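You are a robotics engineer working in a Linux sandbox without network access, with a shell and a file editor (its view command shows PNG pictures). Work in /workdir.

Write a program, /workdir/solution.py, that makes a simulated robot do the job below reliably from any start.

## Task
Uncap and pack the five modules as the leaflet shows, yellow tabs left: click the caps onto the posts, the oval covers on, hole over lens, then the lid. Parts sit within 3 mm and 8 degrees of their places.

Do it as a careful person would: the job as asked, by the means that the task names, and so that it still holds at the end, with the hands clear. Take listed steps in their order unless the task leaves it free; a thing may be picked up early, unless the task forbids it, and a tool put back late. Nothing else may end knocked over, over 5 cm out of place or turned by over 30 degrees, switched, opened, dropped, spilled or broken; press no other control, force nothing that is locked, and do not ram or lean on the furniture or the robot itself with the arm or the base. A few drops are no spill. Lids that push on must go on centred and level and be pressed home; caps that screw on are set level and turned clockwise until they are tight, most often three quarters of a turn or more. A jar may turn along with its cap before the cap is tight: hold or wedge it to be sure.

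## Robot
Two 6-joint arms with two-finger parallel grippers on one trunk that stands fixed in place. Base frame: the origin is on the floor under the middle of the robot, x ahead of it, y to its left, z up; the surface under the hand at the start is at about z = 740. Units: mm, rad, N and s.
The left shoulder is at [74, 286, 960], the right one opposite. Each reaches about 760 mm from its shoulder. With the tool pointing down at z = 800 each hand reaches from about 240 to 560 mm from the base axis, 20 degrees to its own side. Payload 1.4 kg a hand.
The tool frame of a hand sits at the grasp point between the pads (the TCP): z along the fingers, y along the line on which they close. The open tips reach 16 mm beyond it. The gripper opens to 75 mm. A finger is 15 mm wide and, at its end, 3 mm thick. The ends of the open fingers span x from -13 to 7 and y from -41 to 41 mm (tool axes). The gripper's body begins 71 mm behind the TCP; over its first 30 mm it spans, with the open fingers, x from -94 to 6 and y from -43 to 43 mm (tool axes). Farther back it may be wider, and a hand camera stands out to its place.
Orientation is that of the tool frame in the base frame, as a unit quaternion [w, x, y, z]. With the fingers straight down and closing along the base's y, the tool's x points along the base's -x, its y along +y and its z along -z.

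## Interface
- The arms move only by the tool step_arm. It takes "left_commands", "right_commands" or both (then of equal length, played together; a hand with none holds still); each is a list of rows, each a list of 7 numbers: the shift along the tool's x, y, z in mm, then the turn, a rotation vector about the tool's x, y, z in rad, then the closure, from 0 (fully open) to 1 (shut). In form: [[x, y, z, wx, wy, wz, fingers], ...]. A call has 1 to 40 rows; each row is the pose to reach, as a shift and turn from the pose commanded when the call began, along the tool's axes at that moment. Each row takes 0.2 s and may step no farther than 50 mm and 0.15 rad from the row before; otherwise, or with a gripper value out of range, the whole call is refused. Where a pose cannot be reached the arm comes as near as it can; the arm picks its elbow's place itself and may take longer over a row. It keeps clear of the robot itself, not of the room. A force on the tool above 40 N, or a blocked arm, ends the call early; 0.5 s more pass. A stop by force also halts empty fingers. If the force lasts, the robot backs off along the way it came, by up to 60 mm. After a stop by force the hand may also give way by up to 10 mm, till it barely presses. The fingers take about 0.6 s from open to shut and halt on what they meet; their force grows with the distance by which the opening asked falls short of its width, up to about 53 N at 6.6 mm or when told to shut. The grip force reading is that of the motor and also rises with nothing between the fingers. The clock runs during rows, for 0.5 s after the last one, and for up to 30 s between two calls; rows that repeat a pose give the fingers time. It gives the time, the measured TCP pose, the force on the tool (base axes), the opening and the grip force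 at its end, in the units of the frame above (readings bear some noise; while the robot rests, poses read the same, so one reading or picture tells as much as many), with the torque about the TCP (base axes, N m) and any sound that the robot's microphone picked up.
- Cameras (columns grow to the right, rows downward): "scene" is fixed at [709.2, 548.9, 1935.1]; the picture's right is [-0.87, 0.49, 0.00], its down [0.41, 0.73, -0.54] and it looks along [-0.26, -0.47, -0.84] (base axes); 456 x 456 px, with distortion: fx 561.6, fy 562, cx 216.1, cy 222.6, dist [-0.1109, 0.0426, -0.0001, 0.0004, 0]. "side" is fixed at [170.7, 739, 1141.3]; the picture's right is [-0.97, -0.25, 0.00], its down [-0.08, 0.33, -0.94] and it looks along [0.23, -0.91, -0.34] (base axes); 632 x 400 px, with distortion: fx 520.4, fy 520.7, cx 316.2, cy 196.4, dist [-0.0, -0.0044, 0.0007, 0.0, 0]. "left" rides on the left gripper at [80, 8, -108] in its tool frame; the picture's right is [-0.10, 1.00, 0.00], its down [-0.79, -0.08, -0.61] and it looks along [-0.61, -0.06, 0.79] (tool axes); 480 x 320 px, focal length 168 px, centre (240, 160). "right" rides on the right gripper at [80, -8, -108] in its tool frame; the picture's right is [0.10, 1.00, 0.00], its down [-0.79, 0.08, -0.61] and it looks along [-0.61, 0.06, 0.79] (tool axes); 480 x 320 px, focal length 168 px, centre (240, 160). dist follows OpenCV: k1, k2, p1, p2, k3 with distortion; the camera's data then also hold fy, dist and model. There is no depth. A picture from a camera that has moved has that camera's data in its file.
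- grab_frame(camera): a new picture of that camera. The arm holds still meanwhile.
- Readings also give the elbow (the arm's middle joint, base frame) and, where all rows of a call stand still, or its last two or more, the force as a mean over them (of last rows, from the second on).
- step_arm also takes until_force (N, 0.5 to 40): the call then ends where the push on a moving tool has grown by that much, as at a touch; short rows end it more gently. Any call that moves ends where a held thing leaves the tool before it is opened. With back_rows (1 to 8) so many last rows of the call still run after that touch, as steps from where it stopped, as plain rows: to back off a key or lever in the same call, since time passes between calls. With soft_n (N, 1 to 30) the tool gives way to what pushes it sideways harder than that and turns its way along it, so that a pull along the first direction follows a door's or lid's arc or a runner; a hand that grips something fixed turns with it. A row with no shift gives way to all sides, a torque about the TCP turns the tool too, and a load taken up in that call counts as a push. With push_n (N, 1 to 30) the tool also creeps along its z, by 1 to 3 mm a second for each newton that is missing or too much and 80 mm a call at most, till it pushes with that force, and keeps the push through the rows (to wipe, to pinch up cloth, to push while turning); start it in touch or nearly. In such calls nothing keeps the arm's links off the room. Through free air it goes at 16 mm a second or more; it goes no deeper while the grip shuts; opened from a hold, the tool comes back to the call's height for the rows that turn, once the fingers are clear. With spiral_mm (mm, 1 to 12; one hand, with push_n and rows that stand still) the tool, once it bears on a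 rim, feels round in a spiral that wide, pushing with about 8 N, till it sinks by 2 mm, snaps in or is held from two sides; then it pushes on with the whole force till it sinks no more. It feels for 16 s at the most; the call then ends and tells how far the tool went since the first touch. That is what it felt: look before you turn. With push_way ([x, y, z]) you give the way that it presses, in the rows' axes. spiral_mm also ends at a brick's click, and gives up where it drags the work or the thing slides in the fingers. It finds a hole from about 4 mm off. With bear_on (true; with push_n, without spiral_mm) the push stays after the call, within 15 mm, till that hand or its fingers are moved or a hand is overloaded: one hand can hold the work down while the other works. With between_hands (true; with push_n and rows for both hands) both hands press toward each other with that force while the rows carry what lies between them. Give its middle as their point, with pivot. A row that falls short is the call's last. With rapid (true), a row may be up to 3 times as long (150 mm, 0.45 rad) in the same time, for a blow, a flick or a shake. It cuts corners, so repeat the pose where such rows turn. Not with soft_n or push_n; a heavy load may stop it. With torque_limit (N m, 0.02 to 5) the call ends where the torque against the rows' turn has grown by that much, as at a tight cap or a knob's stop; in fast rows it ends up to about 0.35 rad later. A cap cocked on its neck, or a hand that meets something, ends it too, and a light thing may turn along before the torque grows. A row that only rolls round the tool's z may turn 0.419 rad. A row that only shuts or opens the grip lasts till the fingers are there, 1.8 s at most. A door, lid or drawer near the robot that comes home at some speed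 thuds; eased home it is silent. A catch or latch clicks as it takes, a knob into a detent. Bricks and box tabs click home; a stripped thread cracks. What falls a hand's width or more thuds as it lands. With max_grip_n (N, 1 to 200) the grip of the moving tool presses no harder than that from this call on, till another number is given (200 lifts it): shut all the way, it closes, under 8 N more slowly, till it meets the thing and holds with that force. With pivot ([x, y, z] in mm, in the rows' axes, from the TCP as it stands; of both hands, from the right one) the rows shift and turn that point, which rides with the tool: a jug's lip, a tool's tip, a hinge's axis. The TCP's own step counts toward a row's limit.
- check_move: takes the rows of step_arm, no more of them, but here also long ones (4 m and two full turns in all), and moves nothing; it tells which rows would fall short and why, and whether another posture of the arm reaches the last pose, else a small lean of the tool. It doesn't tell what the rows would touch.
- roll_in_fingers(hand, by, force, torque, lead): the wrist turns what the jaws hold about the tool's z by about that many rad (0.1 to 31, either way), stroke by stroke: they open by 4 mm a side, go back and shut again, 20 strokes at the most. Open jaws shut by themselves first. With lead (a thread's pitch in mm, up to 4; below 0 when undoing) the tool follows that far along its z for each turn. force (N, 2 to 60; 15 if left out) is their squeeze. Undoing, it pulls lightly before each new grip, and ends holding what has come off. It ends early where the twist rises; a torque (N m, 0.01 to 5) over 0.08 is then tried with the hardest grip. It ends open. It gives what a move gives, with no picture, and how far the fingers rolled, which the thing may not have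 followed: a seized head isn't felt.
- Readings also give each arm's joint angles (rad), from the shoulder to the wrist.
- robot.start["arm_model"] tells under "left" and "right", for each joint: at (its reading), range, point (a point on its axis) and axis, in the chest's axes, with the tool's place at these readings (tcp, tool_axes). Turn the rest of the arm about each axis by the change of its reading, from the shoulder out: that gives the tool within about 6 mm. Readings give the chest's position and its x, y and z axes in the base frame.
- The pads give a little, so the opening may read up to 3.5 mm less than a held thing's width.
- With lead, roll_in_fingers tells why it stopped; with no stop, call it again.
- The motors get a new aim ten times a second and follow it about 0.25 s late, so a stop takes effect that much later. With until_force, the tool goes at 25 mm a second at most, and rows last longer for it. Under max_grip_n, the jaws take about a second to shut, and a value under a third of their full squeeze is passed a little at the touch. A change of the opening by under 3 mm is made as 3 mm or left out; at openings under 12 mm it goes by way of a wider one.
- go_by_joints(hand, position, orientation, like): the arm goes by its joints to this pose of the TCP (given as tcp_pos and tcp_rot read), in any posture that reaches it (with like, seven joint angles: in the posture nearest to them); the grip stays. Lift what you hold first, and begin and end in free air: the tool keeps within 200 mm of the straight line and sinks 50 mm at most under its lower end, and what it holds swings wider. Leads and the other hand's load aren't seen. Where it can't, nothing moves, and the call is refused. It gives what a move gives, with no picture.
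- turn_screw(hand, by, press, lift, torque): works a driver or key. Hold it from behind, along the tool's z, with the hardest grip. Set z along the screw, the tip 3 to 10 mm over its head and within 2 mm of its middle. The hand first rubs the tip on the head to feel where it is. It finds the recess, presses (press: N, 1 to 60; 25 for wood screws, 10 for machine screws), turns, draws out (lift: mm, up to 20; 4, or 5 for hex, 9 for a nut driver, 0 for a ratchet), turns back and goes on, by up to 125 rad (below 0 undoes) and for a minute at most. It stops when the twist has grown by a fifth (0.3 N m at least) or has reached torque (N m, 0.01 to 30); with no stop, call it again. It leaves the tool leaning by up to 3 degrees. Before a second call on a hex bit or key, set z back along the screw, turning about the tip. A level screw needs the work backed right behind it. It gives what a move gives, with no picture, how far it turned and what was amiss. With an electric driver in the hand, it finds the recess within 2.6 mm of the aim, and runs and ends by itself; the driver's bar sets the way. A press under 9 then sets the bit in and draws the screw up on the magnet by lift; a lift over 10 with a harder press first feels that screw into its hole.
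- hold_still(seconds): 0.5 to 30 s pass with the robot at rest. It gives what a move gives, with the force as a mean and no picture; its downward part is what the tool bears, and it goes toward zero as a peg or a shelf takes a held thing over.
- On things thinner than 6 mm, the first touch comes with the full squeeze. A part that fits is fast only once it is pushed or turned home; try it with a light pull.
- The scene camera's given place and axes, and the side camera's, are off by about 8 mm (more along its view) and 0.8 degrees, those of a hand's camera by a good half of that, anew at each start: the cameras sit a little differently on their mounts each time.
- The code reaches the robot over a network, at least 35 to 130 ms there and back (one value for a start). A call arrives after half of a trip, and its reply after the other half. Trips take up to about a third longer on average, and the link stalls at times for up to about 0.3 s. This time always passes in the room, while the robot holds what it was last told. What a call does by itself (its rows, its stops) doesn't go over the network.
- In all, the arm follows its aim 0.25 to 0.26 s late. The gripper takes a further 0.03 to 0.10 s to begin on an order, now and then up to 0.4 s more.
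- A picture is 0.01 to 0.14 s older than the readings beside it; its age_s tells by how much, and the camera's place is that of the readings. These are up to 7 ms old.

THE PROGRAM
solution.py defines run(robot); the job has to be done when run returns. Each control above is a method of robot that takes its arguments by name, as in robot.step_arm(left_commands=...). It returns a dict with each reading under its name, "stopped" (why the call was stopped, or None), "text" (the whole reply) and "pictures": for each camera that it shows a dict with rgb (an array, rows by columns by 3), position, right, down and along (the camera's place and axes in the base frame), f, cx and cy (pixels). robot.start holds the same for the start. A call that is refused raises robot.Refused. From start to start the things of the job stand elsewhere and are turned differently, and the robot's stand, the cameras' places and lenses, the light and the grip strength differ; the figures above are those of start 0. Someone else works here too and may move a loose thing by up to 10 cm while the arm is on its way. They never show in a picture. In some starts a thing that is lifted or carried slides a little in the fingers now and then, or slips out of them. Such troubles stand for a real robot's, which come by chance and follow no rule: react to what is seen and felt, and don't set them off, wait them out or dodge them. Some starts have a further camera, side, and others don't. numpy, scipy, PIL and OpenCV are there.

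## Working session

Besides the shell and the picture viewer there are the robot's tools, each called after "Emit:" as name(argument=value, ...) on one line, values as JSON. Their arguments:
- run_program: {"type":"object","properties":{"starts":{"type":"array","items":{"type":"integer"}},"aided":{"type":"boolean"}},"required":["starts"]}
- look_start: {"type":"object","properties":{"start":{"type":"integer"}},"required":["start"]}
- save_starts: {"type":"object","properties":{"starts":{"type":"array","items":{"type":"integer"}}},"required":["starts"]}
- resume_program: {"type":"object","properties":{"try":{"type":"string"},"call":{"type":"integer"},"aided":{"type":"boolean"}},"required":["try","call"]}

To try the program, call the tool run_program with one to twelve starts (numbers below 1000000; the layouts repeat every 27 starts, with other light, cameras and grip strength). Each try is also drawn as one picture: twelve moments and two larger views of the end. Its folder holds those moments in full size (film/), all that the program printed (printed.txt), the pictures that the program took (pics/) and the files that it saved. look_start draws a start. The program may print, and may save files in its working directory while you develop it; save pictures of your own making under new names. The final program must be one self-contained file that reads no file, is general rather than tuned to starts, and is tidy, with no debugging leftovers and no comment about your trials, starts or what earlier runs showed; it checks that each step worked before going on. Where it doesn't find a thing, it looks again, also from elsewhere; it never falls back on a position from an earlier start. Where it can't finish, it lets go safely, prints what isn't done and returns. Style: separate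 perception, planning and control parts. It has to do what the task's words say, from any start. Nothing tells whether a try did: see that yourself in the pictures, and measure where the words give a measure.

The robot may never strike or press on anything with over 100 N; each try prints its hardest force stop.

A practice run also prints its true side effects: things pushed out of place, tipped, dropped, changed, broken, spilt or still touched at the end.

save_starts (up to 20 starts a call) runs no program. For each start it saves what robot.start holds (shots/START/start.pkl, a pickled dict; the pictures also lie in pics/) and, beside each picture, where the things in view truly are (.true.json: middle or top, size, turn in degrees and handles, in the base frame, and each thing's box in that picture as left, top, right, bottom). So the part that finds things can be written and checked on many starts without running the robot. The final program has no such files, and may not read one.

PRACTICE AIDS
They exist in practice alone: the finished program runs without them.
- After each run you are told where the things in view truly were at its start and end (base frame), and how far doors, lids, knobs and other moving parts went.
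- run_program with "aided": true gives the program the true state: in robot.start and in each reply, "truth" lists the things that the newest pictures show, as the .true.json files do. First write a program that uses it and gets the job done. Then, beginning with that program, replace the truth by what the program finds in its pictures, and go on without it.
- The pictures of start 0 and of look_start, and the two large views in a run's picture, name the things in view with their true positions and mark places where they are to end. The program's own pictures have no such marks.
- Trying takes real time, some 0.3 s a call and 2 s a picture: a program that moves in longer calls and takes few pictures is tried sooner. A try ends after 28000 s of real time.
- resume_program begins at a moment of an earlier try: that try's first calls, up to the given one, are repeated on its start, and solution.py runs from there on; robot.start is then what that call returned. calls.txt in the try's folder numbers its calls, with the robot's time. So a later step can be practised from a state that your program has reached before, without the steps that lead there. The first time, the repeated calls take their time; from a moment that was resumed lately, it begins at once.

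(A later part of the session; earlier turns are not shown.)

```bash
cd /workdir && cat src/a_geometry.py src/b_shapes.py
```

```text
"""Uncap five camera modules and pack them in a blister, as the leaflet shows.

The file has five parts: geometry, the shapes of the things, perception, planning and
control. Lengths are in mm and angles in rad; a pose is a 4 x 4 matrix in the base frame.
"""
import collections
import contextlib
import functools
import itertools

import cv2
import numpy as np
from scipy.optimize import linprog
from scipy.spatial.transform import Rotation

# ======================================================================================
# Geometry
# ======================================================================================

DEG = np.pi / 180
UP = np.array([0.0, 0.0, 1.0])
FINGERS_DOWN = np.diag([-1.0, 1.0, -1.0])


def grid(*ranges):
    """All combinations of values from the ranges, one in each row."""
    return np.stack(np.meshgrid(*ranges, indexing="ij"), -1).reshape(-1, len(ranges))


def span(half, step):
    count = int(round(half / step))
    return np.arange(-count, count + 1) * step


def skew(v):
    v = np.asarray(v, float)
    m = np.zeros(v.shape[:-1] + (3, 3))
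    m[..., 2, 1], m[..., 0, 2], m[..., 1, 0] = v[..., 0], v[..., 1], v[..., 2]
    return m - np.swapaxes(m, -1, -2)


def rotation(vector):
    """Rotation matrices of one or many rotation vectors."""
    vector = np.asarray(vector, float)
    angle = np.linalg.norm(vector, axis=-1)[..., None, None]
    k = skew(vector)
    return np.eye(3) + np.sinc(angle / np.pi) * k + 0.5 * np.sinc(angle / (2 * np.pi)) ** 2 * k @ k


def rotation_vector(matrix):
    return Rotation.from_matrix(matrix).as_rotvec()


def pose(position=(0.0, 0.0, 0.0), axes=None):
    position = np.asarray(position, float)
    axes = np.eye(3) if axes is None else np.asarray(axes, float)
    result = np.zeros(np.broadcast_shapes(position.shape[:-1], axes.shape[:-2]) + (4, 4))
    result[..., :3, :3], result[..., :3, 3], result[..., 3, 3] = axes, position, 1.0
    return result


def flat_pose(x, y, z, yaw=0.0):
    return pose([x, y, z], rotation([0.0, 0.0, yaw]))


def inverse(frame):
    axes = np.swapaxes(frame[..., :3, :3], -1, -2)
    return pose(-(axes @ frame[..., :3, 3:])[..., 0], axes)


def apply(frame, points):
    return np.asarray(points, float) @ np.swapaxes(frame[..., :3, :3], -1, -2) + (
        frame[..., None, :3, 3] if frame.ndim > 2 else frame[:3, 3])


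def step_pose(step):
    """The pose of a step: a shift and a rotation vector."""
    step = np.asarray(step, float)
    return pose(step[..., :3], rotation(step[..., 3:]))


def pose_step(frame):
    return np.concatenate([frame[..., :3, 3], rotation_vector(frame[..., :3, :3])], axis=-1)


def shifted(frame, shift):
    result = frame.copy()
    result[..., :3, 3] += shift
    return result


def raised(frame, height):
    return shifted(frame, height * UP)


def between(a, b, share):
    """Poses on the straight way from a to b."""
    share = np.asarray(share, float)[..., None]
    turn = rotation_vector(a[:3, :3].T @ b[:3, :3])
    return pose(a[:3, 3] + share * (b[:3, 3] - a[:3, 3]), a[:3, :3] @ rotation(share * turn))


def yaw_of(frame):
    return np.arctan2(frame[1, 0] - frame[0, 1], frame[0, 0] + frame[1, 1])


def tilt_of(frame):
    return np.arccos(np.clip(frame[2, 2], -1, 1))


def wrap(angle, period=2 * np.pi):
    return (angle + period / 2) % period - period / 2


def nearest_rotation(matrix):
    u, _, v = np.linalg.svd(np.asarray(matrix, float))
    return u @ v


def tool_axes(yaw=0.0, lean=0.0):
    """Fingers down, turned by yaw, and leaning so that the tips point away from the camera."""
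    return rotation([0.0, 0.0, yaw]) @ rotation([0.0, -lean, 0.0]) @ FINGERS_DOWN


class Chain:
    """The kinematics of one arm; all methods take one posture or an array of them."""

    JOINTS = [0, 1, 3, 4, 5, 6]
    SHOULDER = (20.0, 40.9)                     # from the foot: outward and up
    UPPER, FORE, KNUCKLE = 264.0, 252.26, 73.9  # lengths of the links
    STRAIGHT = 0.2401                           # the reading of a straight elbow
    WRIST = (-44.05, 0.0, -166.4)               # where the last two axes cross, in the tool frame

    def __init__(self, start, side):
        model = start["arm_model"][side]
        chest = pose(start["chest position"], nearest_rotation(np.transpose(start["chest axes"])))
        self.home = np.array(model["at"])[self.JOINTS]
        self.low, self.high = np.array(model["range"])[self.JOINTS].T
        self.low[2] = self.STRAIGHT + 0.15
        self.points = apply(chest, np.array(model["point"])[self.JOINTS])
        axes = np.array(model["axis"])[self.JOINTS] @ chest[:3, :3].T
        self.axes = axes / np.linalg.norm(axes, axis=1, keepdims=True)
        self.tool = chest @ pose(model["tcp"], nearest_rotation(np.transpose(model["tool_axes"])))
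        self.base = self.points[0]
        self.mirror = 1 if side == "left" else -1

    def frames(self, q):
        """The tool's pose, and the joints' points and axes."""
        turns = rotation((np.asarray(q, float) - self.home)[..., None] * self.axes)
        links = pose(self.points - (turns @ self.points[..., None])[..., 0], turns)
        moved, points, axes = links[..., 0, :, :], [], []
        for j in range(6):
            if j:
                moved = moved @ links[..., j, :, :]
            points.append(moved[..., :3, :3] @ self.points[j] + moved[..., :3, 3])
            axes.append(moved[..., :3, :3] @ self.axes[j])
        return moved @ self.tool, np.stack(points, -2), np.stack(axes, -2)

    def forward(self, q):
        return self.frames(q)[0]

    def jacobian(self, q):
        tool, points, axes = self.frames(q)
        sweep = np.cross(axes, tool[..., None, :3, 3] - points)
        return tool, np.swapaxes(np.concatenate([sweep, axes], -1), -1, -2)

    def posture(self, goal):
        """Joint angles for the goal in closed form, and by how much the arm is too short."""
        wrist = apply(goal, [self.WRIST])[..., 0, :] - self.base
        azimuth = np.arctan2(wrist[..., 1], wrist[..., 0])
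        axes = rotation(-azimuth[..., None] * UP) @ goal[..., :3, :3]
        pitch = np.arctan2(axes[..., 0, 2], axes[..., 2, 2]) % (2 * np.pi)
        sway = np.arcsin(np.clip(axes[..., 1, 2], -1, 1))
        out = np.hypot(wrist[..., 0], wrist[..., 1]) - self.SHOULDER[0] - self.KNUCKLE * np.sin(pitch)
        up = wrist[..., 2] - self.SHOULDER[1] - self.KNUCKLE * np.cos(pitch)
        stretch = np.hypot(out, up)
        bend = np.arccos(np.clip((stretch ** 2 - self.UPPER ** 2 - self.FORE ** 2) / (2 * self.UPPER * self.FORE), -1, 1))
        lift = np.arctan2(out, up) - np.arctan2(self.FORE * np.sin(bend), self.UPPER + self.FORE * np.cos(bend))
        elbow = bend + self.STRAIGHT
        unrolled = rotation((pitch - np.pi)[..., None] * [0, 1, 0]) @ rotation(sway[..., None] * [1, 0, 0]) @ FINGERS_DOWN
        rolled = np.swapaxes(unrolled, -1, -2) @ axes
        roll = np.arctan2(-rolled[..., 1, 0], rolled[..., 0, 0])
        q = np.stack([-self.mirror * azimuth, lift, elbow, pitch - lift - elbow,
                      np.pi / 2 + self.mirror * sway, self.mirror * roll], -1)
        return q, np.maximum(stretch - self.UPPER - self.FORE, 0)

    def solve(self, goal):
        """Exact joint angles for the goal, and by how much the arm is too short."""
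        q, short = self.posture(goal)
        scale = np.array([1, 1, 1, 200, 200, 200.0])
        for _ in range(2):
            tool, jacobian = self.jacobian(q)
            turn = rotation_vector(goal[..., :3, :3] @ np.swapaxes(tool[..., :3, :3], -1, -2))
            error = np.concatenate([goal[..., :3, 3] - tool[..., :3, 3], turn], -1) * scale
            weighted = np.swapaxes(jacobian * scale[:, None], -1, -2)
            normal = weighted @ np.swapaxes(weighted, -1, -2) + 25.0 * np.eye(6)
            q = q + np.linalg.solve(normal, weighted @ error[..., None])[..., 0] * (short == 0)[..., None]
        return q, short

    def margin(self, q):
        """How far the posture is from the joints' stops and from a straight elbow."""
        return np.minimum(q - self.low, self.high - q).min(-1)


# ======================================================================================
# Shapes of the things, each in its own frame with z = 0 at its foot
# ======================================================================================

GREY, BLUE, VALUE, RED, GOLD, TINT = range(6)     # the picture channel in which an outline shows best
DARK, BRIGHT, EITHER = 1, -1, 0                   # how the inside of an outline compares with the outside


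def rounded_box(half_x, half_y, radius, spacing, centre=(0.0, 0.0)):
    """Points and outward normals, anticlockwise round a box with round corners."""
    points, normals = [], []
    for k in range(4):
        turn = rotation([0, 0, k * np.pi / 2])[:2, :2]
        a, b = ((half_x, half_y), (half_y, half_x))[k % 2]
        count = int(round(2 * (b - radius) / spacing))
        for y in (b - radius) * ((2 * np.arange(count) + 1) / max(count, 1) - 1):
            points.append(turn @ [a, y])
            normals.append(turn[:, 0])
        count = int(round(radius * np.pi / 2 / spacing))
        for angle in (np.arange(count) + 0.5) / max(count, 1) * np.pi / 2:
            normal = np.array([np.cos(angle), np.sin(angle)])
            points.append(turn @ ([a - radius, b - radius] + radius * normal))
            normals.append(turn @ normal)
    return np.array(points) + centre, np.array(normals)


def circle(radius, spacing, centre=(0.0, 0.0)):
    return rounded_box(radius, radius, radius, spacing, centre)


def polygon(corners, spacing):
    points, normals = [], []
    for a, b in zip(np.array(corners), np.roll(corners, -1, axis=0)):
        length = np.linalg.norm(b - a)
        count = max(1, int(round(length / spacing)))
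        points += [a + (b - a) * (k + 0.5) / count for k in range(count)]
        normals += [np.array([b[1] - a[1], a[0] - b[0]]) / length] * count
    return np.array(points), np.array(normals)


def short_sides(half_x, half_y):
    """Points and outward normals on the two short sides of a long box."""
    ys = span(half_y, 2)
    return grid([-half_x, half_x], ys), grid([-1, 1], 0 * ys)


def stack(line, rings):
    """The points of a closed line at several heights; rings are pairs of inset and height."""
    xy, normals = line
    return np.array([np.column_stack([xy - inset * normals, np.full(len(xy), height)]) for inset, height in rings])


def box_corners(low, high):
    return np.array(list(itertools.product(*zip(low, high))), float)


class Part:
    """Anything that shows edges: edges(eye) gives their points, tangents, channels and polarities."""

    channel, polarity = VALUE, DARK

    def edges(self, eye):
        points, tangents = self.outline(eye)
        return points, tangents, np.full(len(points), self.channel), np.full(len(points), self.polarity)


class Rim(Part):
    """The outline of a low prism, seen from above; with far_side, only that of its top."""

    def __init__(self, line, low, high, channel, polarity, far_side=False):
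        (self.xy, self.normal), self.low, self.high = line, low, high
        self.channel, self.polarity, self.far_side = channel, polarity, far_side
        self.corners = stack(line, [(0, low), (0, high)]).reshape(-1, 3)

    def outline(self, eye):
        far = ((self.xy - eye[:2]) * self.normal).sum(1) > 0
        points = np.column_stack([self.xy, np.where(far, self.high, self.low)])
        keep = far | (not self.far_side)
        return points[keep], np.cross(UP, np.column_stack([self.normal, 0 * far]))[keep]


class Mark(Rim):
    """A flat outline, which shows only on the side that it faces."""

    def __init__(self, line, height, channel, polarity, facing=1):
        super().__init__(line, height, height, channel, polarity)
        self.facing = facing

    def outline(self, eye):
        points, tangents = super().outline(eye)
        keep = self.facing * (eye[2] - self.high) > 0.25 * np.linalg.norm(points - eye, axis=1)
        return points[keep], self.facing * tangents[keep]


class Solid(Part):
    """A convex body; its outline is the hull of its corners as seen from the eye."""

    def __init__(self, corners, count=44, channel=VALUE, polarity=DARK):
        self.corners, self.count = np.reshape(corners, (-1, 3)), count
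        self.channel, self.polarity = channel, polarity

    def flatten(self, eye, points):
        ahead = self.corners.mean(0) - eye
        right = np.cross(ahead, [0.31, 0.53, 0.79])
        axes = np.array([right, np.cross(right, ahead), ahead])
        local = (points - eye) @ (axes / np.linalg.norm(axes, axis=1, keepdims=True)).T
        return (np.linalg.norm(ahead) * local[:, :2] / np.maximum(local[:, 2:], 5.0)).astype(np.float32)

    def outline(self, eye):
        flat = self.flatten(eye, self.corners)
        order = cv2.convexHull(flat, returnPoints=False)[:, 0]
        order = np.r_[order, order[0]]
        way = np.r_[0, np.cumsum(np.linalg.norm(np.diff(flat[order], axis=0), axis=1))]
        places = np.interp((np.arange(self.count) + 0.5) / self.count * way[-1], way, np.arange(len(way)))
        a, b = self.corners[order[places.astype(int)]], self.corners[order[places.astype(int) + 1]]
        return a + (b - a) * (places % 1)[:, None], (b - a) / np.linalg.norm(b - a, axis=1, keepdims=True)

    def overlaps(self, eye, points, margin=0.8):
        hull = cv2.convexHull(self.flatten(eye, self.corners))
        return np.array([cv2.pointPolygonTest(hull, (float(x), float(y)), True) > -margin
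                         for x, y in self.flatten(eye, points)], bool)


class Sunk(Solid):
    """A body in a pocket. The pocket is dark, so the outline shows only against the flange."""

    def __init__(self, corners, flange):
        super().__init__(corners, 70)
        self.flange = flange

    def outline(self, eye):
        points, tangents = super().outline(eye)
        behind = eye + (points - eye) * (eye[2] - self.flange) / (eye[2] - points[:, 2:])
        keep = (Block(np.eye(4), POCKET_HALF, POCKET_HALF, 40, 8.2).distance(behind + UP) > 1.5) & (points[:, 2] > self.flange)
        return points[keep], tangents[keep]


class Shape:
    """Parts that belong together; of several solids, only the common outline counts."""

    def __init__(self, *parts):
        self.parts = parts
        self.corners = np.vstack([part.corners for part in parts])

    def edges(self, eye):
        solids = [part for part in self.parts if isinstance(part, Solid)]
        found = []
        for part in self.parts:
            edges = part.edges(eye)
            for other in solids if part in solids else ():
                if other is not part:
                    free = ~other.overlaps(eye, edges[0])
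                    edges = [values[free] for values in edges]
            found.append(edges)
        return [np.concatenate(values) for values in zip(*found)]


class Placed:
    """A shape at a pose within another frame."""

    def __init__(self, shape, frame):
        self.shape, self.frame = shape, frame
        self.corners = apply(frame, shape.corners)

    def edges(self, eye):
        points, tangents, channel, polarity = self.shape.edges(apply(inverse(self.frame), eye))
        return apply(self.frame, points), tangents @ self.frame[:3, :3].T, channel, polarity


class Fingers(Part):
    """The outline of both fingers in the tool frame, as the hand's own camera sees it."""

    OUTER = np.column_stack([np.full(11, 6.0),
                             [1.99, 3.64, 5.01, 6.43, 7.54, 9.93, 12.47, 14.97, 17.06, 19.15, 20.83],
                             [16.6, 10.1, 2.1, -5.9, -11.9, -17.9, -23.9, -29.9, -34.9, -39.9, -43.9]])
    INNER = np.array([(2.12, -0.39, 16.1), (-9.08, -0.12, 10.1), (-17.67, 0.23, 2.1), (-24.58, 0.59, -5.9),
                      (-32.8, 1.04, -15.9), (-40.98, 1.49, -25.9)])
    TIP = np.array([5.0, 1.2, 16.2])

    def __init__(self, width):
        self.width = width

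    def outline(self, eye):
        points, tangents = [], []
        for side in (-1, 1):
            for line, sense in ((self.OUTER, -side), (self.INNER, side)):
                line = (line + [0, self.width / 2, 0]) * [1, side, 1]
                for a, b in zip(line[:-1], line[1:]):
                    points += [a + (b - a) * (k + 0.5) / 4 for k in range(4)]
                    tangents += [sense * (b - a) / np.linalg.norm(b - a)] * 4
            points.append((self.TIP + [0, self.width / 2, 0]) * [1, side, 1])
            tangents.append([0.0, -1.0, 0.0])
        return np.array(points), np.array(tangents)


def gripper_hulls(width):
    """Convex pieces of the gripper, in the tool frame, for a given opening."""
    tip = [(6.6, 0, 16), (6.6, 2, 16), (-7, 0, 16), (-7, 2, 16)]
    middle = [(6.6, 0, -13), (6.6, 7.2, -13), (-28, 0, -13), (-28, 4, -13)]
    root = [(6.6, 0, -70), (6.6, 23, -70), (6.6, 22, -48), (-94, 0, -66), (-94, 12, -70), (-52, 0, -45)]
    hulls = [(np.array(piece, float) + [0, width / 2, 0]) * [1, side, 1]
             for side in (-1, 1) for piece in (tip + middle, middle + root)]
    half = max(45.0, width / 2 + 23)
    return hulls + [box_corners((-94, -half, -100), (6.6, half, -63))]


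class Block:
    """An upright box with round corners, as an obstacle."""

    def __init__(self, frame, half_x, half_y, height, radius=0.0):
        self.centre = frame @ pose([0, 0, height / 2])
        self.half, self.radius = np.array([half_x, half_y, height / 2]), radius

    @property
    def corners(self):
        return apply(self.centre, box_corners(-self.half, self.half))

    def distance(self, points):
        beyond = np.abs((points - self.centre[:3, 3]) @ self.centre[:3, :3]) - self.half
        flat = beyond[..., :2] + self.radius
        sideways = np.linalg.norm(np.maximum(flat, 0), axis=-1) + np.minimum(flat.max(-1), 0) - self.radius
        upward = beyond[..., 2]
        return np.hypot(np.maximum(sideways, 0), np.maximum(upward, 0)) + np.minimum(np.maximum(sideways, upward), 0)


class Hollowed(Block):
    """A block with others cut out of it."""

    def __init__(self, block, hollows):
        self.block, self.hollows = block, hollows

    def distance(self, points):
        return np.max([self.block.distance(points)] + [-hollow.distance(points) for hollow in self.hollows], axis=0)


class Kind:
    """A sort of thing: how it looks, how big it is, and where and how hard it is gripped."""

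    def __init__(self, name, shape, size, height, period, low, squeeze, waist=None, steepest=46, seated=None):
        self.name, self.shape, self.height = name, shape, height
        self.seated = seated or shape   # how it looks in its seat
        self.size = size                # half length, half width and corner radius of its footprint
        self.waist = waist or size      # the same where the pads take it
        self.period = period            # the turn after which it looks the same, 0 if it is round
        self.low = low                  # the height of the finger tips' lowest corner
        self.squeeze = squeeze
        self.steepest = steepest * DEG  # how far the fingers may lean
        self.long = size[0] > 50
        self.oval = self.waist[0] < self.waist[1]
        self.corners = box_corners((-size[0], -size[1], 0), (size[0], size[1], height))
        self.thinnest = 2 * min(self.waist[:2])
        self.upright, self.rest = self, np.eye(4)       # what it is when it stands, and the pose of that in its own frame
        self.tipped, self.postures = 0.0, [self]

    def fallen(self, angle, pivot, low, roll=0, squeeze=15, marks=()):
        """The same thing, tipped over about the y axis; it is gripped round the point of its own axis at the pivot's height."""
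        rest = pose(axes=rotation([0, angle * DEG, 0])) @ flat_pose(0, 0, -pivot, roll * DEG)
        rest = raised(rest, -apply(rest, self.shape.corners)[:, 2].min())
        shape = Placed(Shape(*self.shape.parts, *marks), rest)
        *half, height = np.abs(shape.corners).max(0)
        if angle == 180:
            kind = Kind("overturned " + self.name, shape, self.size, height, np.pi * (self.oval or bool(marks)), low, squeeze)
        else:
            kind = Kind("lying " + self.name, shape, (*half, 0.0), height, TURN, low, squeeze)
        kind.upright, kind.rest, kind.tipped, kind.postures = self, rest, angle * DEG, self.postures
        kind.thinnest = min(self.thinnest, self.height)
        self.postures.append(kind)
        return kind

    def width(self, grips):
        """Its width between the pads, for poses of the tool in its frame."""
        above, below = (2 * (np.abs(grips[..., :2, 1]) @ [half_x - radius, half_y - radius] + radius)
                        for half_x, half_y, radius in (self.waist, self.size))
        return np.where(grips[..., 2, 2] < 0, above, below)

    def askew(self, grips):
        """The angle by which an oval thing turns between the pads, till its flat sides lie against them."""
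        return self.oval * (grips[..., 2, 2] < 0) * wrap(np.arctan2(grips[..., 1, 1], grips[..., 0, 1]), np.pi)

    def squared(self, grips):
        """The grips as they will be once the thing has settled between the pads."""
        if self.long:
            turn = np.cross(grips[..., :3, 1] * np.sign(grips[..., 1:2, 1]), [0, 1, 0])
            return pose(grips[..., :3, 3], rotation(turn) @ grips[..., :3, :3])
        return pose(axes=rotation(-self.askew(grips)[..., None] * UP)) @ grips


TABLE_Z = 740.0
TURN = 2 * np.pi
HALF_TURN = flat_pose(0, 0, 0, np.pi)

PLATE_TOP, POST_PITCH, POCKET_PITCH, POCKET_HALF = 10.0, 45.0, 33.6, 14.8
NEST = flat_pose(-75.0, 0, PLATE_TOP, np.pi / 2)
POSTS = [pose([0, POST_PITCH * k, PLATE_TOP]) for k in range(-2, 3)]
POST_HEIGHT, CAP_ON_POST, CAP_ON_MODULE = 17.9, 11.7, 11.0
POCKET_FLOOR, COVER_ON_MODULE, LID_ON_BLISTER = 1.0, 12.0, 5.5
BRACKET_CORNERS = np.array([(-22.5, 71), (-17.62, 71), (-17.62, 85.02), (17.62, 85.02),
                            (17.62, 71), (22.5, 71), (22.5, 89.9), (-22.5, 89.9)])
BRACKETS = Shape(*[Rim(polygon(side * BRACKET_CORNERS + NEST[:2, 3], 5.0), PLATE_TOP, PLATE_TOP + 5, GREY, DARK)
                   for side in (-1, 1)])
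PLATE_RIM = Rim(rounded_box(67.64, 118.62, 0, 12.0, (-41.25, 0)), 0, PLATE_TOP, GREY, BRIGHT, far_side=True)
POST = Solid(stack(circle(12.62, 1.6), [(4.1, 17.85), (1.88, 15.6), (0, 9.1), (0, 0)]), 30, BLUE)
BARE_PLATE = Shape(PLATE_RIM, BRACKETS, *[Placed(POST, frame) for frame in POSTS])

CAP_BODY = stack(circle(12.29, 1.6), [(2.54, 10.6), (0.23, 6.4), (0, 5.0), (0, 0)])
CAP_DISC = Mark(circle(6.79, 2.0), 10.6, GREY, BRIGHT)
CAPPED_BODY = stack(circle(12.75, 1.6), [(2.75, 21.6), (0.44, 17.4), (0, 0)])
MODULE_BASE = stack(circle(12.5, 1.6), [(1.1, 10.5), (0, 7.8), (0, 0)])
MODULE_HEAD = Solid(stack(rounded_box(6.66, 10.3, 6.66, 1.6), [(0, 19.75), (0, 9)]))
CONTACTS = Mark(rounded_box(5.65, 3.08, 0, 1.4), 0, GOLD, BRIGHT, facing=-1)
TAB = np.array([-12.3, -4.4, 8.5])
COVER_BODY = Solid(stack(rounded_box(8.55, 12.55, 8.55, 1.6), [(1.0, 10.3), (0, 8.8), (0, 0)]))
COVER_RING = Mark(circle(4.41, 1.4, (0, -1.45)), 10.3, GREY, BRIGHT)
FLANGE = Mark(rounded_box(89.3, 21.95, 0, 6.0), 12, GREY, BRIGHT)
POCKETS = [flat_pose(POCKET_PITCH * k, 0, POCKET_FLOOR, np.pi) for k in range(-2, 3)]
POCKET_RIMS = [Mark(rounded_box(POCKET_HALF, POCKET_HALF, 8.2, 4.0, frame[:2, 3]), 12, GREY, DARK) for frame in POCKETS]

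ROUND = (12.4, 12.4, 12.4)
CAP = Kind("cap", Shape(Solid(CAP_BODY), CAP_DISC), ROUND, 10.6, 0, 1.0, 35, steepest=31)
CAPPED = Kind("capped module", Shape(Solid(CAPPED_BODY), Mark(circle(6.89, 2.0), 21.6, GREY, BRIGHT)), ROUND, 21.6, 0, 12.5, 35,
              steepest=31)
MODULE = Kind("module", Shape(Solid(MODULE_BASE), MODULE_HEAD), ROUND, 19.75, TURN, 12.0, 20, waist=(7.0, 10.6, 7.0),
              seated=Sunk(MODULE_HEAD.corners, 11.0))
COVER = Kind("cover", Shape(COVER_BODY, COVER_RING), (8.55, 12.55, 8.55), 10.3, TURN, 2.5, 45, steepest=53,
             seated=Shape(Sunk(COVER_BODY.corners, -1.0), COVER_RING))
OVERTURNED_CAP, OVERTURNED_COVER = CAP.fallen(180, 0, 4.0, squeeze=20), COVER.fallen(180, 0, 4.0, squeeze=30)
TOPPLED = (CAP.fallen(90, 4, 5.0), COVER.fallen(90, 5, 2.5), CAPPED.fallen(90, 6, 5.0),
           *(MODULE.fallen(angle, 5, 5.0, roll) for angle, roll in ((90, 0), (90, 45), (90, 90), (90, 135), (105, 90), (122, 0))),
           CAPPED.fallen(180, 0, 12.0, marks=[CONTACTS]), MODULE.fallen(180, 0, 11.0, marks=[CONTACTS]))
TWO_FACED = {CAP: (OVERTURNED_CAP, 0.06), COVER: (OVERTURNED_COVER, 0.28)}  # these are overturned if their mark is fainter
BLISTER = Kind("blister", Shape(FLANGE, *POCKET_RIMS), (89.3, 21.95, 0.0), 12.0, np.pi, 5.5, 15, steepest=36)
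LID = Kind("lid", Mark(rounded_box(91.5, 24.0, 0, 4.0), 19.2, GREY, BRIGHT), (92.0, 24.4, 0.0), 19.2, np.pi, 4.0, 20,
           steepest=36, seated=Mark(rounded_box(91.5, 24.0, 0, 4.0), 19.2, GREY, EITHER))
LID_ENDS = Mark(short_sides(91.5, 20), 19.2, GREY, BRIGHT)
LID_LEDGE = Shape(Mark(short_sides(85.7, 16), 5.5, TINT, BRIGHT), Mark(short_sides(90.15, 16), 5.5, TINT, DARK))
LID_OVER_TRAY = Shape(Solid(stack(rounded_box(92.0, 24.4, 2.0, 1.5), [(1.75, 19.2), (0.45, 18.6), (0, 10), (0, -0.5)]), 160, TINT),
                      LID_LEDGE, Mark((grid(span(80, 8), [-18.5, 18.5]), grid(np.zeros(21), [-1, 1])), 5.5, TINT, BRIGHT))

TRAY_SIZES, TRAY_RIM, TRAY_FLOOR, TRAY_HEIGHT = [(119.5, 109.5), (119.5, 69.5)], 10.5, 8.0, 13.0
LEAFLET_HALF, LEAFLET_SLANT = 211.5, 303.0
LEAFLET_FACE = pose(axes=rotation([0, -60 * DEG, 0])) @ pose([LEAFLET_SLANT / 2, 0, 0])
LEAFLET = Placed(Mark(rounded_box(LEAFLET_SLANT / 2, LEAFLET_HALF, 0, 18.0), 0, GREY, BRIGHT), LEAFLET_FACE)
```

```bash
cd /workdir && cat src/c_vision.py
```

```text
# ======================================================================================
# Perception: pictures, and fitting shapes to them
# ======================================================================================

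GAMMA = 2.2


def shade(light):
    """The picture's value for an amount of light."""
    return 255 * np.maximum(light, 0) ** (1 / GAMMA)


def sample(image, uv):
    """The image's values at any array of pixel positions."""
    flat = np.asarray(uv, np.float32).reshape(-1, 2)
    padded = np.zeros((-(-len(flat) // 1024) * 1024, 2), np.float32)
    padded[:len(flat)] = flat
    if not len(flat):
        return np.zeros(np.shape(uv)[:-1] + image.shape[2:], image.dtype)
    values = cv2.remap(image, padded.reshape(-1, 1024, 2), None, cv2.INTER_CUBIC, borderMode=cv2.BORDER_REPLICATE)
    return values.reshape((-1,) + image.shape[2:])[:len(flat)].reshape(np.shape(uv)[:-1] + image.shape[2:])


def picture_pose(picture):
    return pose(picture["position"], nearest_rotation(np.transpose([picture[k] for k in ("right", "down", "along")])))


class Shot:
    """A picture without distortion, the pose of its camera, and the pixels that are hidden."""

    def __init__(self, picture, camera=None):
        self.camera = picture_pose(picture) if camera is None else camera
        self.focal = np.array([picture["f"], picture.get("fy", picture["f"])])
        self.centre = np.array([picture["cx"], picture["cy"]]) - 0.5
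        rgb = np.ascontiguousarray(picture["rgb"], np.uint8)
        if "dist" in picture:
            matrix = np.array([[self.focal[0], 0, self.centre[0]], [0, self.focal[1], self.centre[1]], [0, 0, 1]])
            rgb = cv2.undistort(rgb, matrix, np.array(picture["dist"], float))
        self.rgb = rgb.astype(np.float32)
        light = (self.rgb / 255) ** GAMMA
        red, green, blue = np.moveaxis(light, -1, 0)
        self.channels = [light.mean(2), blue.copy(), light.max(2), red - green, green - blue + 0.005, (red - green) / (red + green + 0.01)]
        self.hidden = np.zeros(rgb.shape[:2], np.uint8)
        self.blurred = {}

    def smooth(self, channel, blur):
        if (channel, blur) not in self.blurred:
            self.blurred[channel, blur] = cv2.GaussianBlur(np.log(shade(self.channels[channel]) + 15), (0, 0), blur)
        return self.blurred[channel, blur]

    @property
    def eye(self):
        return self.camera[:3, 3]

    def pixels(self, local):
        return local[..., :2] / np.maximum(local[..., 2:], 0.1) * self.focal + self.centre

    def project(self, points):
        return self.pixels(apply(inverse(self.camera), points))

    def on_plane(self, uv, height):
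        local = (np.asarray(uv, float) - self.centre) / self.focal
        rays = np.concatenate([local, np.ones(local.shape[:-1] + (1,))], -1) @ self.camera[:3, :3].T
        return self.eye + rays * (height - self.eye[2]) / np.minimum(rays[..., 2:], -1e-3)

    def masked(self, hulls, margin=2):
        """The same shot with these convex bodies hidden as well."""
        shot = Shot.__new__(Shot)
        shot.__dict__.update(self.__dict__)
        mask = np.zeros_like(self.hidden)
        for hull in hulls:
            local = apply(inverse(self.camera), hull)
            if local[:, 2].max() > 5:
                uv = np.round(np.clip(self.pixels(local), -4000, 4000)).astype(np.int32)
                cv2.fillConvexPoly(mask, cv2.convexHull(uv), 1)
        if margin:
            mask = cv2.dilate(mask, cv2.getStructuringElement(cv2.MORPH_ELLIPSE, (2 * margin + 1,) * 2))
        shot.hidden = self.hidden | mask
        return shot

    def sees(self, uv):
        ij = np.round(uv).astype(int)
        size = np.array(self.hidden.shape[::-1])
        inside = ((ij >= 3) & (ij < size - 3)).all(-1)
        ij = np.clip(ij, 0, size - 1)
        return inside & (self.hidden[ij[..., 1], ij[..., 0]] == 0)

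    def share_seen(self, shape, frame):
        points = shape.edges(apply(inverse(frame), self.eye))[0]
        return self.sees(self.project(apply(frame, points))).sum() / max(len(points), 1)

    def edge_pixels(self, frame, points, tangents):
        """Where edges of a thing at this pose (or these poses) lie, and their outward normals."""
        relative = inverse(self.camera) @ frame
        local = apply(relative, points)
        normal = np.cross(local, tangents @ np.swapaxes(relative[..., :3, :3], -1, -2))[..., :2]
        return self.pixels(local), normal / (np.linalg.norm(normal, axis=-1, keepdims=True) + 1e-9), local


def find_edges(image, uv, normals, reach, polarity):
    """The offset and the height of the clearest step in brightness along each normal."""
    offsets = np.arange(-reach - 1, reach + 1.01, 0.5)
    lines = uv[:, None] + offsets[:, None] * normals[:, None]
    sideways = (normals[:, ::-1] * [1, -1])[:, None]
    profile = sample(image, np.stack([lines - sideways, lines, lines + sideways])).mean(0)
    slope, offsets = profile[:, 2:] - profile[:, :-2], offsets[1:-1]
    slope = np.where(polarity[:, None] == EITHER, np.abs(slope), slope * polarity[:, None])
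    height = np.abs(shade(profile[:, 2:]) - shade(profile[:, :-2])) * (slope > 0)
    peak = np.zeros(slope.shape, bool)
    peak[:, 1:-1] = (slope[:, 1:-1] >= slope[:, :-2]) & (slope[:, 1:-1] > slope[:, 2:])
    merit = np.where(peak, height, 0) * np.exp(-0.5 * (offsets / reach) ** 2)
    k, rows = merit.argmax(1).clip(1, len(offsets) - 2), np.arange(len(uv))
    before, best, after = slope[rows, k - 1], slope[rows, k], slope[rows, k + 1]
    found = merit.max(1) > 0
    offset = offsets[k] + 0.25 * (before - after) / np.minimum(before - 2 * best + after, -1e-12)
    return np.where(found, offset, 0), np.where(found, height[rows, k], 0)


def contrast(shot, shape, frames, blur=1.2, limit=0.4):
    """For each pose, how well the shape's edges lie on steps in brightness."""
    eye = apply(inverse(frames[len(frames) // 2]), shot.eye)
    (points, tangents, channel, polarity), scores = shape.edges(eye), []
    for first in range(0, len(frames), 1000):
        uv, normals, _ = shot.edge_pixels(frames[first:first + 1000], points, tangents)
        steps = np.zeros(uv.shape[:2], np.float32)
        for k in np.unique(channel):
            image = shot.smooth(k, blur)
            here, stride = uv[:, channel == k], normals[:, channel == k] * 1.3 * blur
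            steps[:, channel == k] = sample(image, here + stride) - sample(image, here - stride)
        steps = np.clip(np.where(polarity == EITHER, np.abs(steps), steps * polarity), -limit, limit)
        seen = shot.sees(uv)
        scores.append((steps * seen).sum(1) / np.maximum(seen.sum(1), 0.5 * len(points) + 1))
    return np.concatenate(scores)


def best_pose(shot, shape, frames, **options):
    return frames[contrast(shot, shape, frames, **options).argmax()]


def search_near(shots, shape, frame, reach, turns=(0.0,), step=1.0, **options):
    """The best contrast of a shape that is shifted and turned on its floor, and its pose there."""
    shifts, found = pose(grid(span(reach, step), span(reach, step), [0])), []
    for turn in turns:
        frames = frame @ shifts @ flat_pose(0, 0, 0, turn)
        scores = np.mean([contrast(shot, shape, frames, **options) for shot in shots], axis=0)
        found.append((scores.max(), frames[scores.argmax()]))
    return max(found, key=lambda pair: pair[0])


def slide_lid(shot, frame):
    """The pose of a lid whose sides are placed well, slid until its ends fit too."""
    steps = grid(span(102, 1.5), span(2, 1), [0])
    scores = sum(contrast(shot, shape, frame @ pose(steps), limit=0.1) for shape in (LID.shape, LID_ENDS))
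    return frame @ pose(steps[(scores * (1 - np.abs(steps[:, 0]) / 600)).argmax()])


class Fit:
    """A shape's pose as found in a shot; information is about a step in the thing's own frame."""

    def __init__(self, frame, information, matched, visible):
        self.pose, self.information, self.matched = frame, information, matched
        self.share = matched / max(visible, 1)


def fit_shape(shot, shape, start, spread, expected=None, reaches=(4, 2.5, 1.5), faintest=5.0):
    """Move a shape from the start pose onto the picture's edges.

    spread holds the standard deviations, or the covariance, of a step from the expected pose, in
    the thing's frame. A slight bloom of all bright areas over the dark ones is allowed for.
    """
    expected = start if expected is None else expected
    prior = np.diag(1 / np.square(spread)) if np.ndim(spread) == 1 else np.linalg.inv(spread)
    frame = start
    for reach in reaches:
        points, tangents, channel, polarity = shape.edges(apply(inverse(frame), shot.eye))
        uv, normals, _ = shot.edge_pixels(frame, points, tangents)
        seen = shot.sees(uv)
        offset, height = np.zeros(len(uv)), np.zeros(len(uv))
        for k in np.unique(channel[seen]):
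            pick = seen & (channel == k)
            offset[pick], height[pick] = find_edges(shot.channels[k], uv[pick], normals[pick], reach, polarity[pick])
        target = uv + offset[:, None] * normals
        clear = (height > faintest) * np.minimum(1, height / (3 * faintest))
        for scale in np.array([0.6, 0.4, 0.3, 0.3]) * reach:
            relative = inverse(shot.camera) @ frame
            local = apply(relative, points)
            error = ((shot.pixels(local) - target) * normals).sum(1)
            depth = np.maximum(local[:, 2:], 5.0)
            across = normals * shot.focal / depth
            pull = np.column_stack([across, -(across * local[:, :2] / depth).sum(1)]) @ relative[:3, :3]
            jacobian = np.hstack([pull, np.cross(points, pull)])
            weight = clear / (1 + (error / scale) ** 2) ** 2 / 0.4 ** 2
            bloom = weight * polarity / np.sqrt(weight @ polarity ** 2 + 0.15 ** -2)
            weighted = jacobian.T * weight - np.outer(jacobian.T @ bloom, bloom)
            information = weighted @ jacobian
            gradient = weighted @ error + prior @ pose_step(inverse(expected) @ frame)
            frame = frame @ step_pose(-np.linalg.solve(information + prior, gradient))
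    return Fit(frame, information, int(((clear > 0) & (np.abs(error) < 0.7)).sum()), int(seen.sum()))


def ledge_evidence(shot, frame, shifts):
    """For each lengthwise shift of a held lid, how plainly its nearer ledge pales the red of the tray behind."""
    way = np.sign(apply(inverse(frame), shot.eye)[0])

    def tint(low, high):
        points = grid(way * np.arange(low, high, 0.5), span(15, 1.5), [LID_ON_BLISTER]) + shifts[:, None, None] * np.array([1, 0, 0])
        return np.median(sample(shot.channels[TINT], shot.project(apply(frame, points))), axis=1)

    inside, ledge, outside = tint(78, 85), tint(86.5, 89.5), tint(91.5, 97.5)
    return np.minimum(2 * np.minimum(inside - ledge, outside - inside), outside - ledge).clip(0, 0.2)


def gauge_lid(shot, expected):
    """The exact pose of a held lid that is seen against a red tray, or None if that is in doubt."""
    shifts = span(22, 0.5)
    frames = expected @ pose(np.outer(shifts, [1, 0, 0]))
    scores = sum(contrast(shot, shape, frames, blur=0.7, limit=0.15) for shape in (LID_LEDGE, LID_OVER_TRAY))
    scores += 0.6 * (ledge_evidence(shot, expected, shifts) * (np.abs(shifts[:, None] - shifts) <= 4)).max(1)
    best = scores.argmax()
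    fit = fit_shape(shot, LID_OVER_TRAY, frames[best], [3, 0.3, 2, 0.01, 0.02, 0.015], reaches=(2, 1.5), faintest=2.5)
    dbg('    gauge', shifts[best], '%.3f %.3f %.2f' % (scores[best], scores[np.abs(shifts - shifts[best]) > 2].max(), fit.share))  # DEV
    return fit.pose if scores[best] > scores[np.abs(shifts - shifts[best]) > 2].max() + 0.015 and fit.share > 0.3 else None


def find_mount(picture, tool):
    """The hand camera's true pose in the tool frame, from the outline of the open fingers."""
    nominal = inverse(tool) @ picture_pose(picture)
    shot = Shot(picture, np.eye(4))
    expected = inverse(nominal)
    fingers = Fingers(75.0)
    start = best_pose(shot, fingers, pose(grid(span(10, 2), span(10, 2), span(20, 4))) @ expected, blur=1.5)
    fit = fit_shape(shot, fingers, start, [6, 6, 6, 0.006, 0.006, 0.006], expected, (4, 3, 2, 1.5))
    return inverse(fit.pose), fit.share


def blobs(mask, smallest):
    count, _, stats, centres = cv2.connectedComponentsWithStats(mask.astype(np.uint8))
    return [(centres[k], stats[k, 4]) for k in range(1, count) if stats[k, 4] >= smallest]


def yellowness(rgb):
    red, green, blue = np.moveaxis(rgb, -1, 0)
    return (np.minimum(red, 1.15 * green) - blue) / (red + 20)


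def guess_plate(shots):
    """The plate's rough pose, from its row of five yellow posts, or None."""
    row = POST_PITCH * np.arange(-2, 3)
    best, best_score = None, 2.5
    for shot in shots:
        found = [shot.on_plane(uv, TABLE_Z + 17)[:2] for uv, _ in blobs(yellowness(shot.rgb) > 0.42, 15)]
        found = np.array([xy for xy in found if 200 < xy[0] < 750 and abs(xy[1]) < 450]).reshape(-1, 2)
        for a, b in itertools.permutations(found, 2):
            gaps = round(np.linalg.norm(b - a) / POST_PITCH)
            along = (b - a) / np.linalg.norm(b - a)
            if not 2 <= gaps <= 4 or along[1] < 0.7:
                continue
            posts = a + (row[:, None] - row[0]) * (b - a) / (gaps * POST_PITCH)
            miss = np.linalg.norm(posts[:, None] - found, axis=2).min(1)
            score = np.exp(-(miss / 8) ** 2).sum() - abs(np.linalg.norm(b - a) / gaps - POST_PITCH) / 10
            if score > best_score:
                best, best_score = flat_pose(*posts[2], TABLE_Z, np.arctan2(-along[0], along[1])), score
    return best


def search_plate(shot, shape, expected):
    """The plate's pose in a shot whose camera may be off by several degrees."""
    frame = expected
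    for turn, roll, depth, step, blur in ((0.26, 0.12, 0.0, 0.02, 2.5), (0.03, 0.06, 24.0, 0.01, 1.5)):
        steps = grid([0], [0], span(depth, 8.0), span(turn, step), span(turn, step), span(roll, 2 * step))
        frame = best_pose(shot, shape, shot.camera @ step_pose(steps) @ inverse(shot.camera) @ frame, blur=blur)
    return fit_shape(shot, shape, frame, [20, 20, 20, 0.1, 0.1, 0.1], reaches=(7, 5, 3, 2, 1.5))


class Map:
    """A grid on a level plane, onto which shots are laid."""

    CELL = 2.0

    def __init__(self, low, high, height):
        xs, ys = (np.arange(a, b, self.CELL) for a, b in zip(low, high))
        self.points = grid(xs, ys, [height]).reshape(len(xs), len(ys), 3)

    def lay(self, shot, image):
        """The image's values on the grid, and where the shot has a fair view of it."""
        uv = shot.project(self.points)
        rays = shot.eye - self.points
        return sample(image, uv), shot.sees(uv) & (rays[..., 2] > 0.4 * np.linalg.norm(rays, axis=-1))

    def slopes(self, shots, channel, faint):
        """The direction of the sharp steps in brightness that the shots agree on."""
        total, count = 0.0, 0.5
        for shot in shots:
            image, seen = self.lay(shot, shot.smooth(channel, 0.5))
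            image = cv2.GaussianBlur(image, (0, 0), 1.2)
            slope = np.stack(np.gradient(image), -1)
            broad = np.linalg.norm(cv2.GaussianBlur(slope, (0, 0), 4.0), axis=-1, keepdims=True)
            seen = cv2.erode(seen.astype(np.uint8), np.ones((5, 5)))[..., None]
            total = total + seen * slope / (np.linalg.norm(slope, axis=-1, keepdims=True) + broad + faint)
            count = count + seen
        return (total / count).astype(np.float32)

    def match(self, shots, half, channel, faint, holes=(), border=0.0):
        """The best place, away from the border, for a bright rectangle with dark holes, and how well it shows."""
        slopes = self.slopes(shots, channel, faint)
        xy, normals = rounded_box(*half, 0, self.CELL)
        ends = np.abs(normals[:, 0]) > 0.5
        weights = np.where(ends, 0.4 / ends.sum(), 0.6 / (~ends).sum()) / (1 + bool(holes))
        for hole in holes:
            xy, normals = np.vstack([xy, hole.xy]), np.vstack([normals, -hole.normal])
            weights = np.r_[weights, np.full(len(hole.xy), 0.5 / len(holes) / len(hole.xy))]
        allowed = np.minimum(self.points - self.points[0, 0], self.points[-1, -1] - self.points)[..., :2].min(-1) >= border
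        size, found = int(np.hypot(*half) / self.CELL) + 2, []
        for yaw in np.arange(0, np.pi, 1.5 * DEG):
            turn = rotation(yaw * UP)[:2, :2]
            kernel = np.zeros((2 * size + 1, 2 * size + 1, 2), np.float32)
            cells = np.round(xy @ turn.T / self.CELL).astype(int) + size
            np.add.at(kernel, tuple(cells.T), -weights[:, None] * normals @ turn.T)
            score = allowed * sum(cv2.filter2D(slopes[..., k], -1, kernel[..., k], borderType=cv2.BORDER_CONSTANT) for k in (0, 1))
            x, y, _ = self.points.reshape(-1, 3)[score.argmax()]
            found.append((float(score.max()), x, y, yaw))
        score, x, y, yaw = max(found)
        return score, flat_pose(x, y, TABLE_Z, yaw)

    def dark_spots(self, shot):
        """The middles of dark patches of the size of a module or a cover."""
        image, seen = self.lay(shot, shade(shot.channels[VALUE]))
        around = cv2.medianBlur(np.clip(image, 0, 255).astype(np.uint8), 41)
        dark = cv2.morphologyEx((image < 0.68 * around).astype(np.uint8), cv2.MORPH_CLOSE, np.ones((3, 3)))
        dark = cv2.morphologyEx(dark * seen, cv2.MORPH_OPEN, np.ones((3, 3)))
        return [self.points[int(round(row)), int(round(column))] for (column, row), area in blobs(dark, 25) if area < 420]


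def match(shot, shape, start):
    """How well a small thing that stands near this pose shows, and its fit."""
    fit = fit_shape(shot, shape, start, [3, 3, 1, 1e-3, 1e-3, 0.3], reaches=(2, 1.5))
    return contrast(shot, shape, fit.pose[None], blur=0.6, limit=0.6)[0] * fit.share ** 2, fit


def tab_turn(shot, frame):
    """By how much a module's pose has to be turned for the yellow tab to be where it shows; None if it does not."""
    turns = np.arange(-np.pi, np.pi, 2 * DEG)
    frames = frame @ pose(axes=rotation(turns[:, None] * UP))
    points = apply(frames, TAB + grid([-0.3], span(3, 1.5), [-1.5, -0.5, 0.5]))
    uv, rays = shot.project(points), shot.eye - points.mean(1)
    facing = (frames[:, :3, 0] * rays).sum(1) < 0.25 * np.linalg.norm(rays, axis=1)
    yellow = yellowness(sample(shot.rgb, uv))
    scores = (yellow - np.median(yellow)).mean(1) * facing
    best = scores.argmax()
    return turns[best] - 1.5 * DEG if scores[best] > 0.15 and shot.sees(uv[best]).mean() > 0.7 else None


def track_tab(shot, frame):
    """The pose of a module that has slid in its pocket, from its yellow tab; None if that does not show."""
    point = apply(frame, TAB)
    uv = shot.project(point) + grid(span(8, 0.4), span(8, 0.4)) * shot.focal / np.linalg.norm(shot.eye - point)
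    red, green, blue = (np.maximum(sample(shot.rgb, uv), 1).T / 255) ** GAMMA
    yellow = red + green - blue * np.median((red + green) / blue)
    weights = np.clip(yellow / yellow.max() - 0.25, 0, 0.35)
    head = sample(shot.rgb, shot.project(apply(frame, grid([-3, 0, 3], [-5, 0, 5], [13, 18])))).mean(1)
    bright = np.percentile(red + green, 90)
    if yellow.max() < 0.13 * bright or not 25 < np.count_nonzero(weights) < 260 or 2 * (np.median(head) / 255) ** GAMMA > 0.16 * bright:
        return None
    return shifted(frame, shot.on_plane(weights @ uv / weights.sum(), point[2]) - point)


def turn_about_tab(shot, frame):
    """The pose of a module whose tab is placed well, turned so that its head fits too; None if that does not show."""
    frames = frame @ pose(TAB, rotation(span(36 * DEG, DEG)[:, None] * UP)) @ pose(-TAB)
    uv, normals, _ = shot.edge_pixels(frames, *MODULE.seated.edges(apply(inverse(frame), shot.eye))[:2])
    if not uv.size:
        return None
    image = cv2.GaussianBlur(shot.channels[GREY], (0, 0), 0.6) ** 0.7
    outside, inside = sample(image, uv + normals), sample(image, uv - normals)
    scores = ((outside - inside) * shot.sees(uv)).mean(1) / np.percentile(outside, 90)
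    return frames[max(scores.argmax() - 2, 0)] if scores.max() > 0.15 else None


def ring_evidence(shot, frame):
    """Above zero if a cover's white ring, which lies off its middle, is where the pose has it; below if opposite."""
    outline = fit_shape(shot, COVER_BODY, frame, [2, 2, 1, 1e-3, 1e-3, 0.1], reaches=(2, 1.5))
    rings = contrast(shot, COVER_RING, np.array([outline.pose, outline.pose @ HALF_TURN]), blur=0.6, limit=1.0)
    return (rings[0] - rings[1]) * outline.share
```

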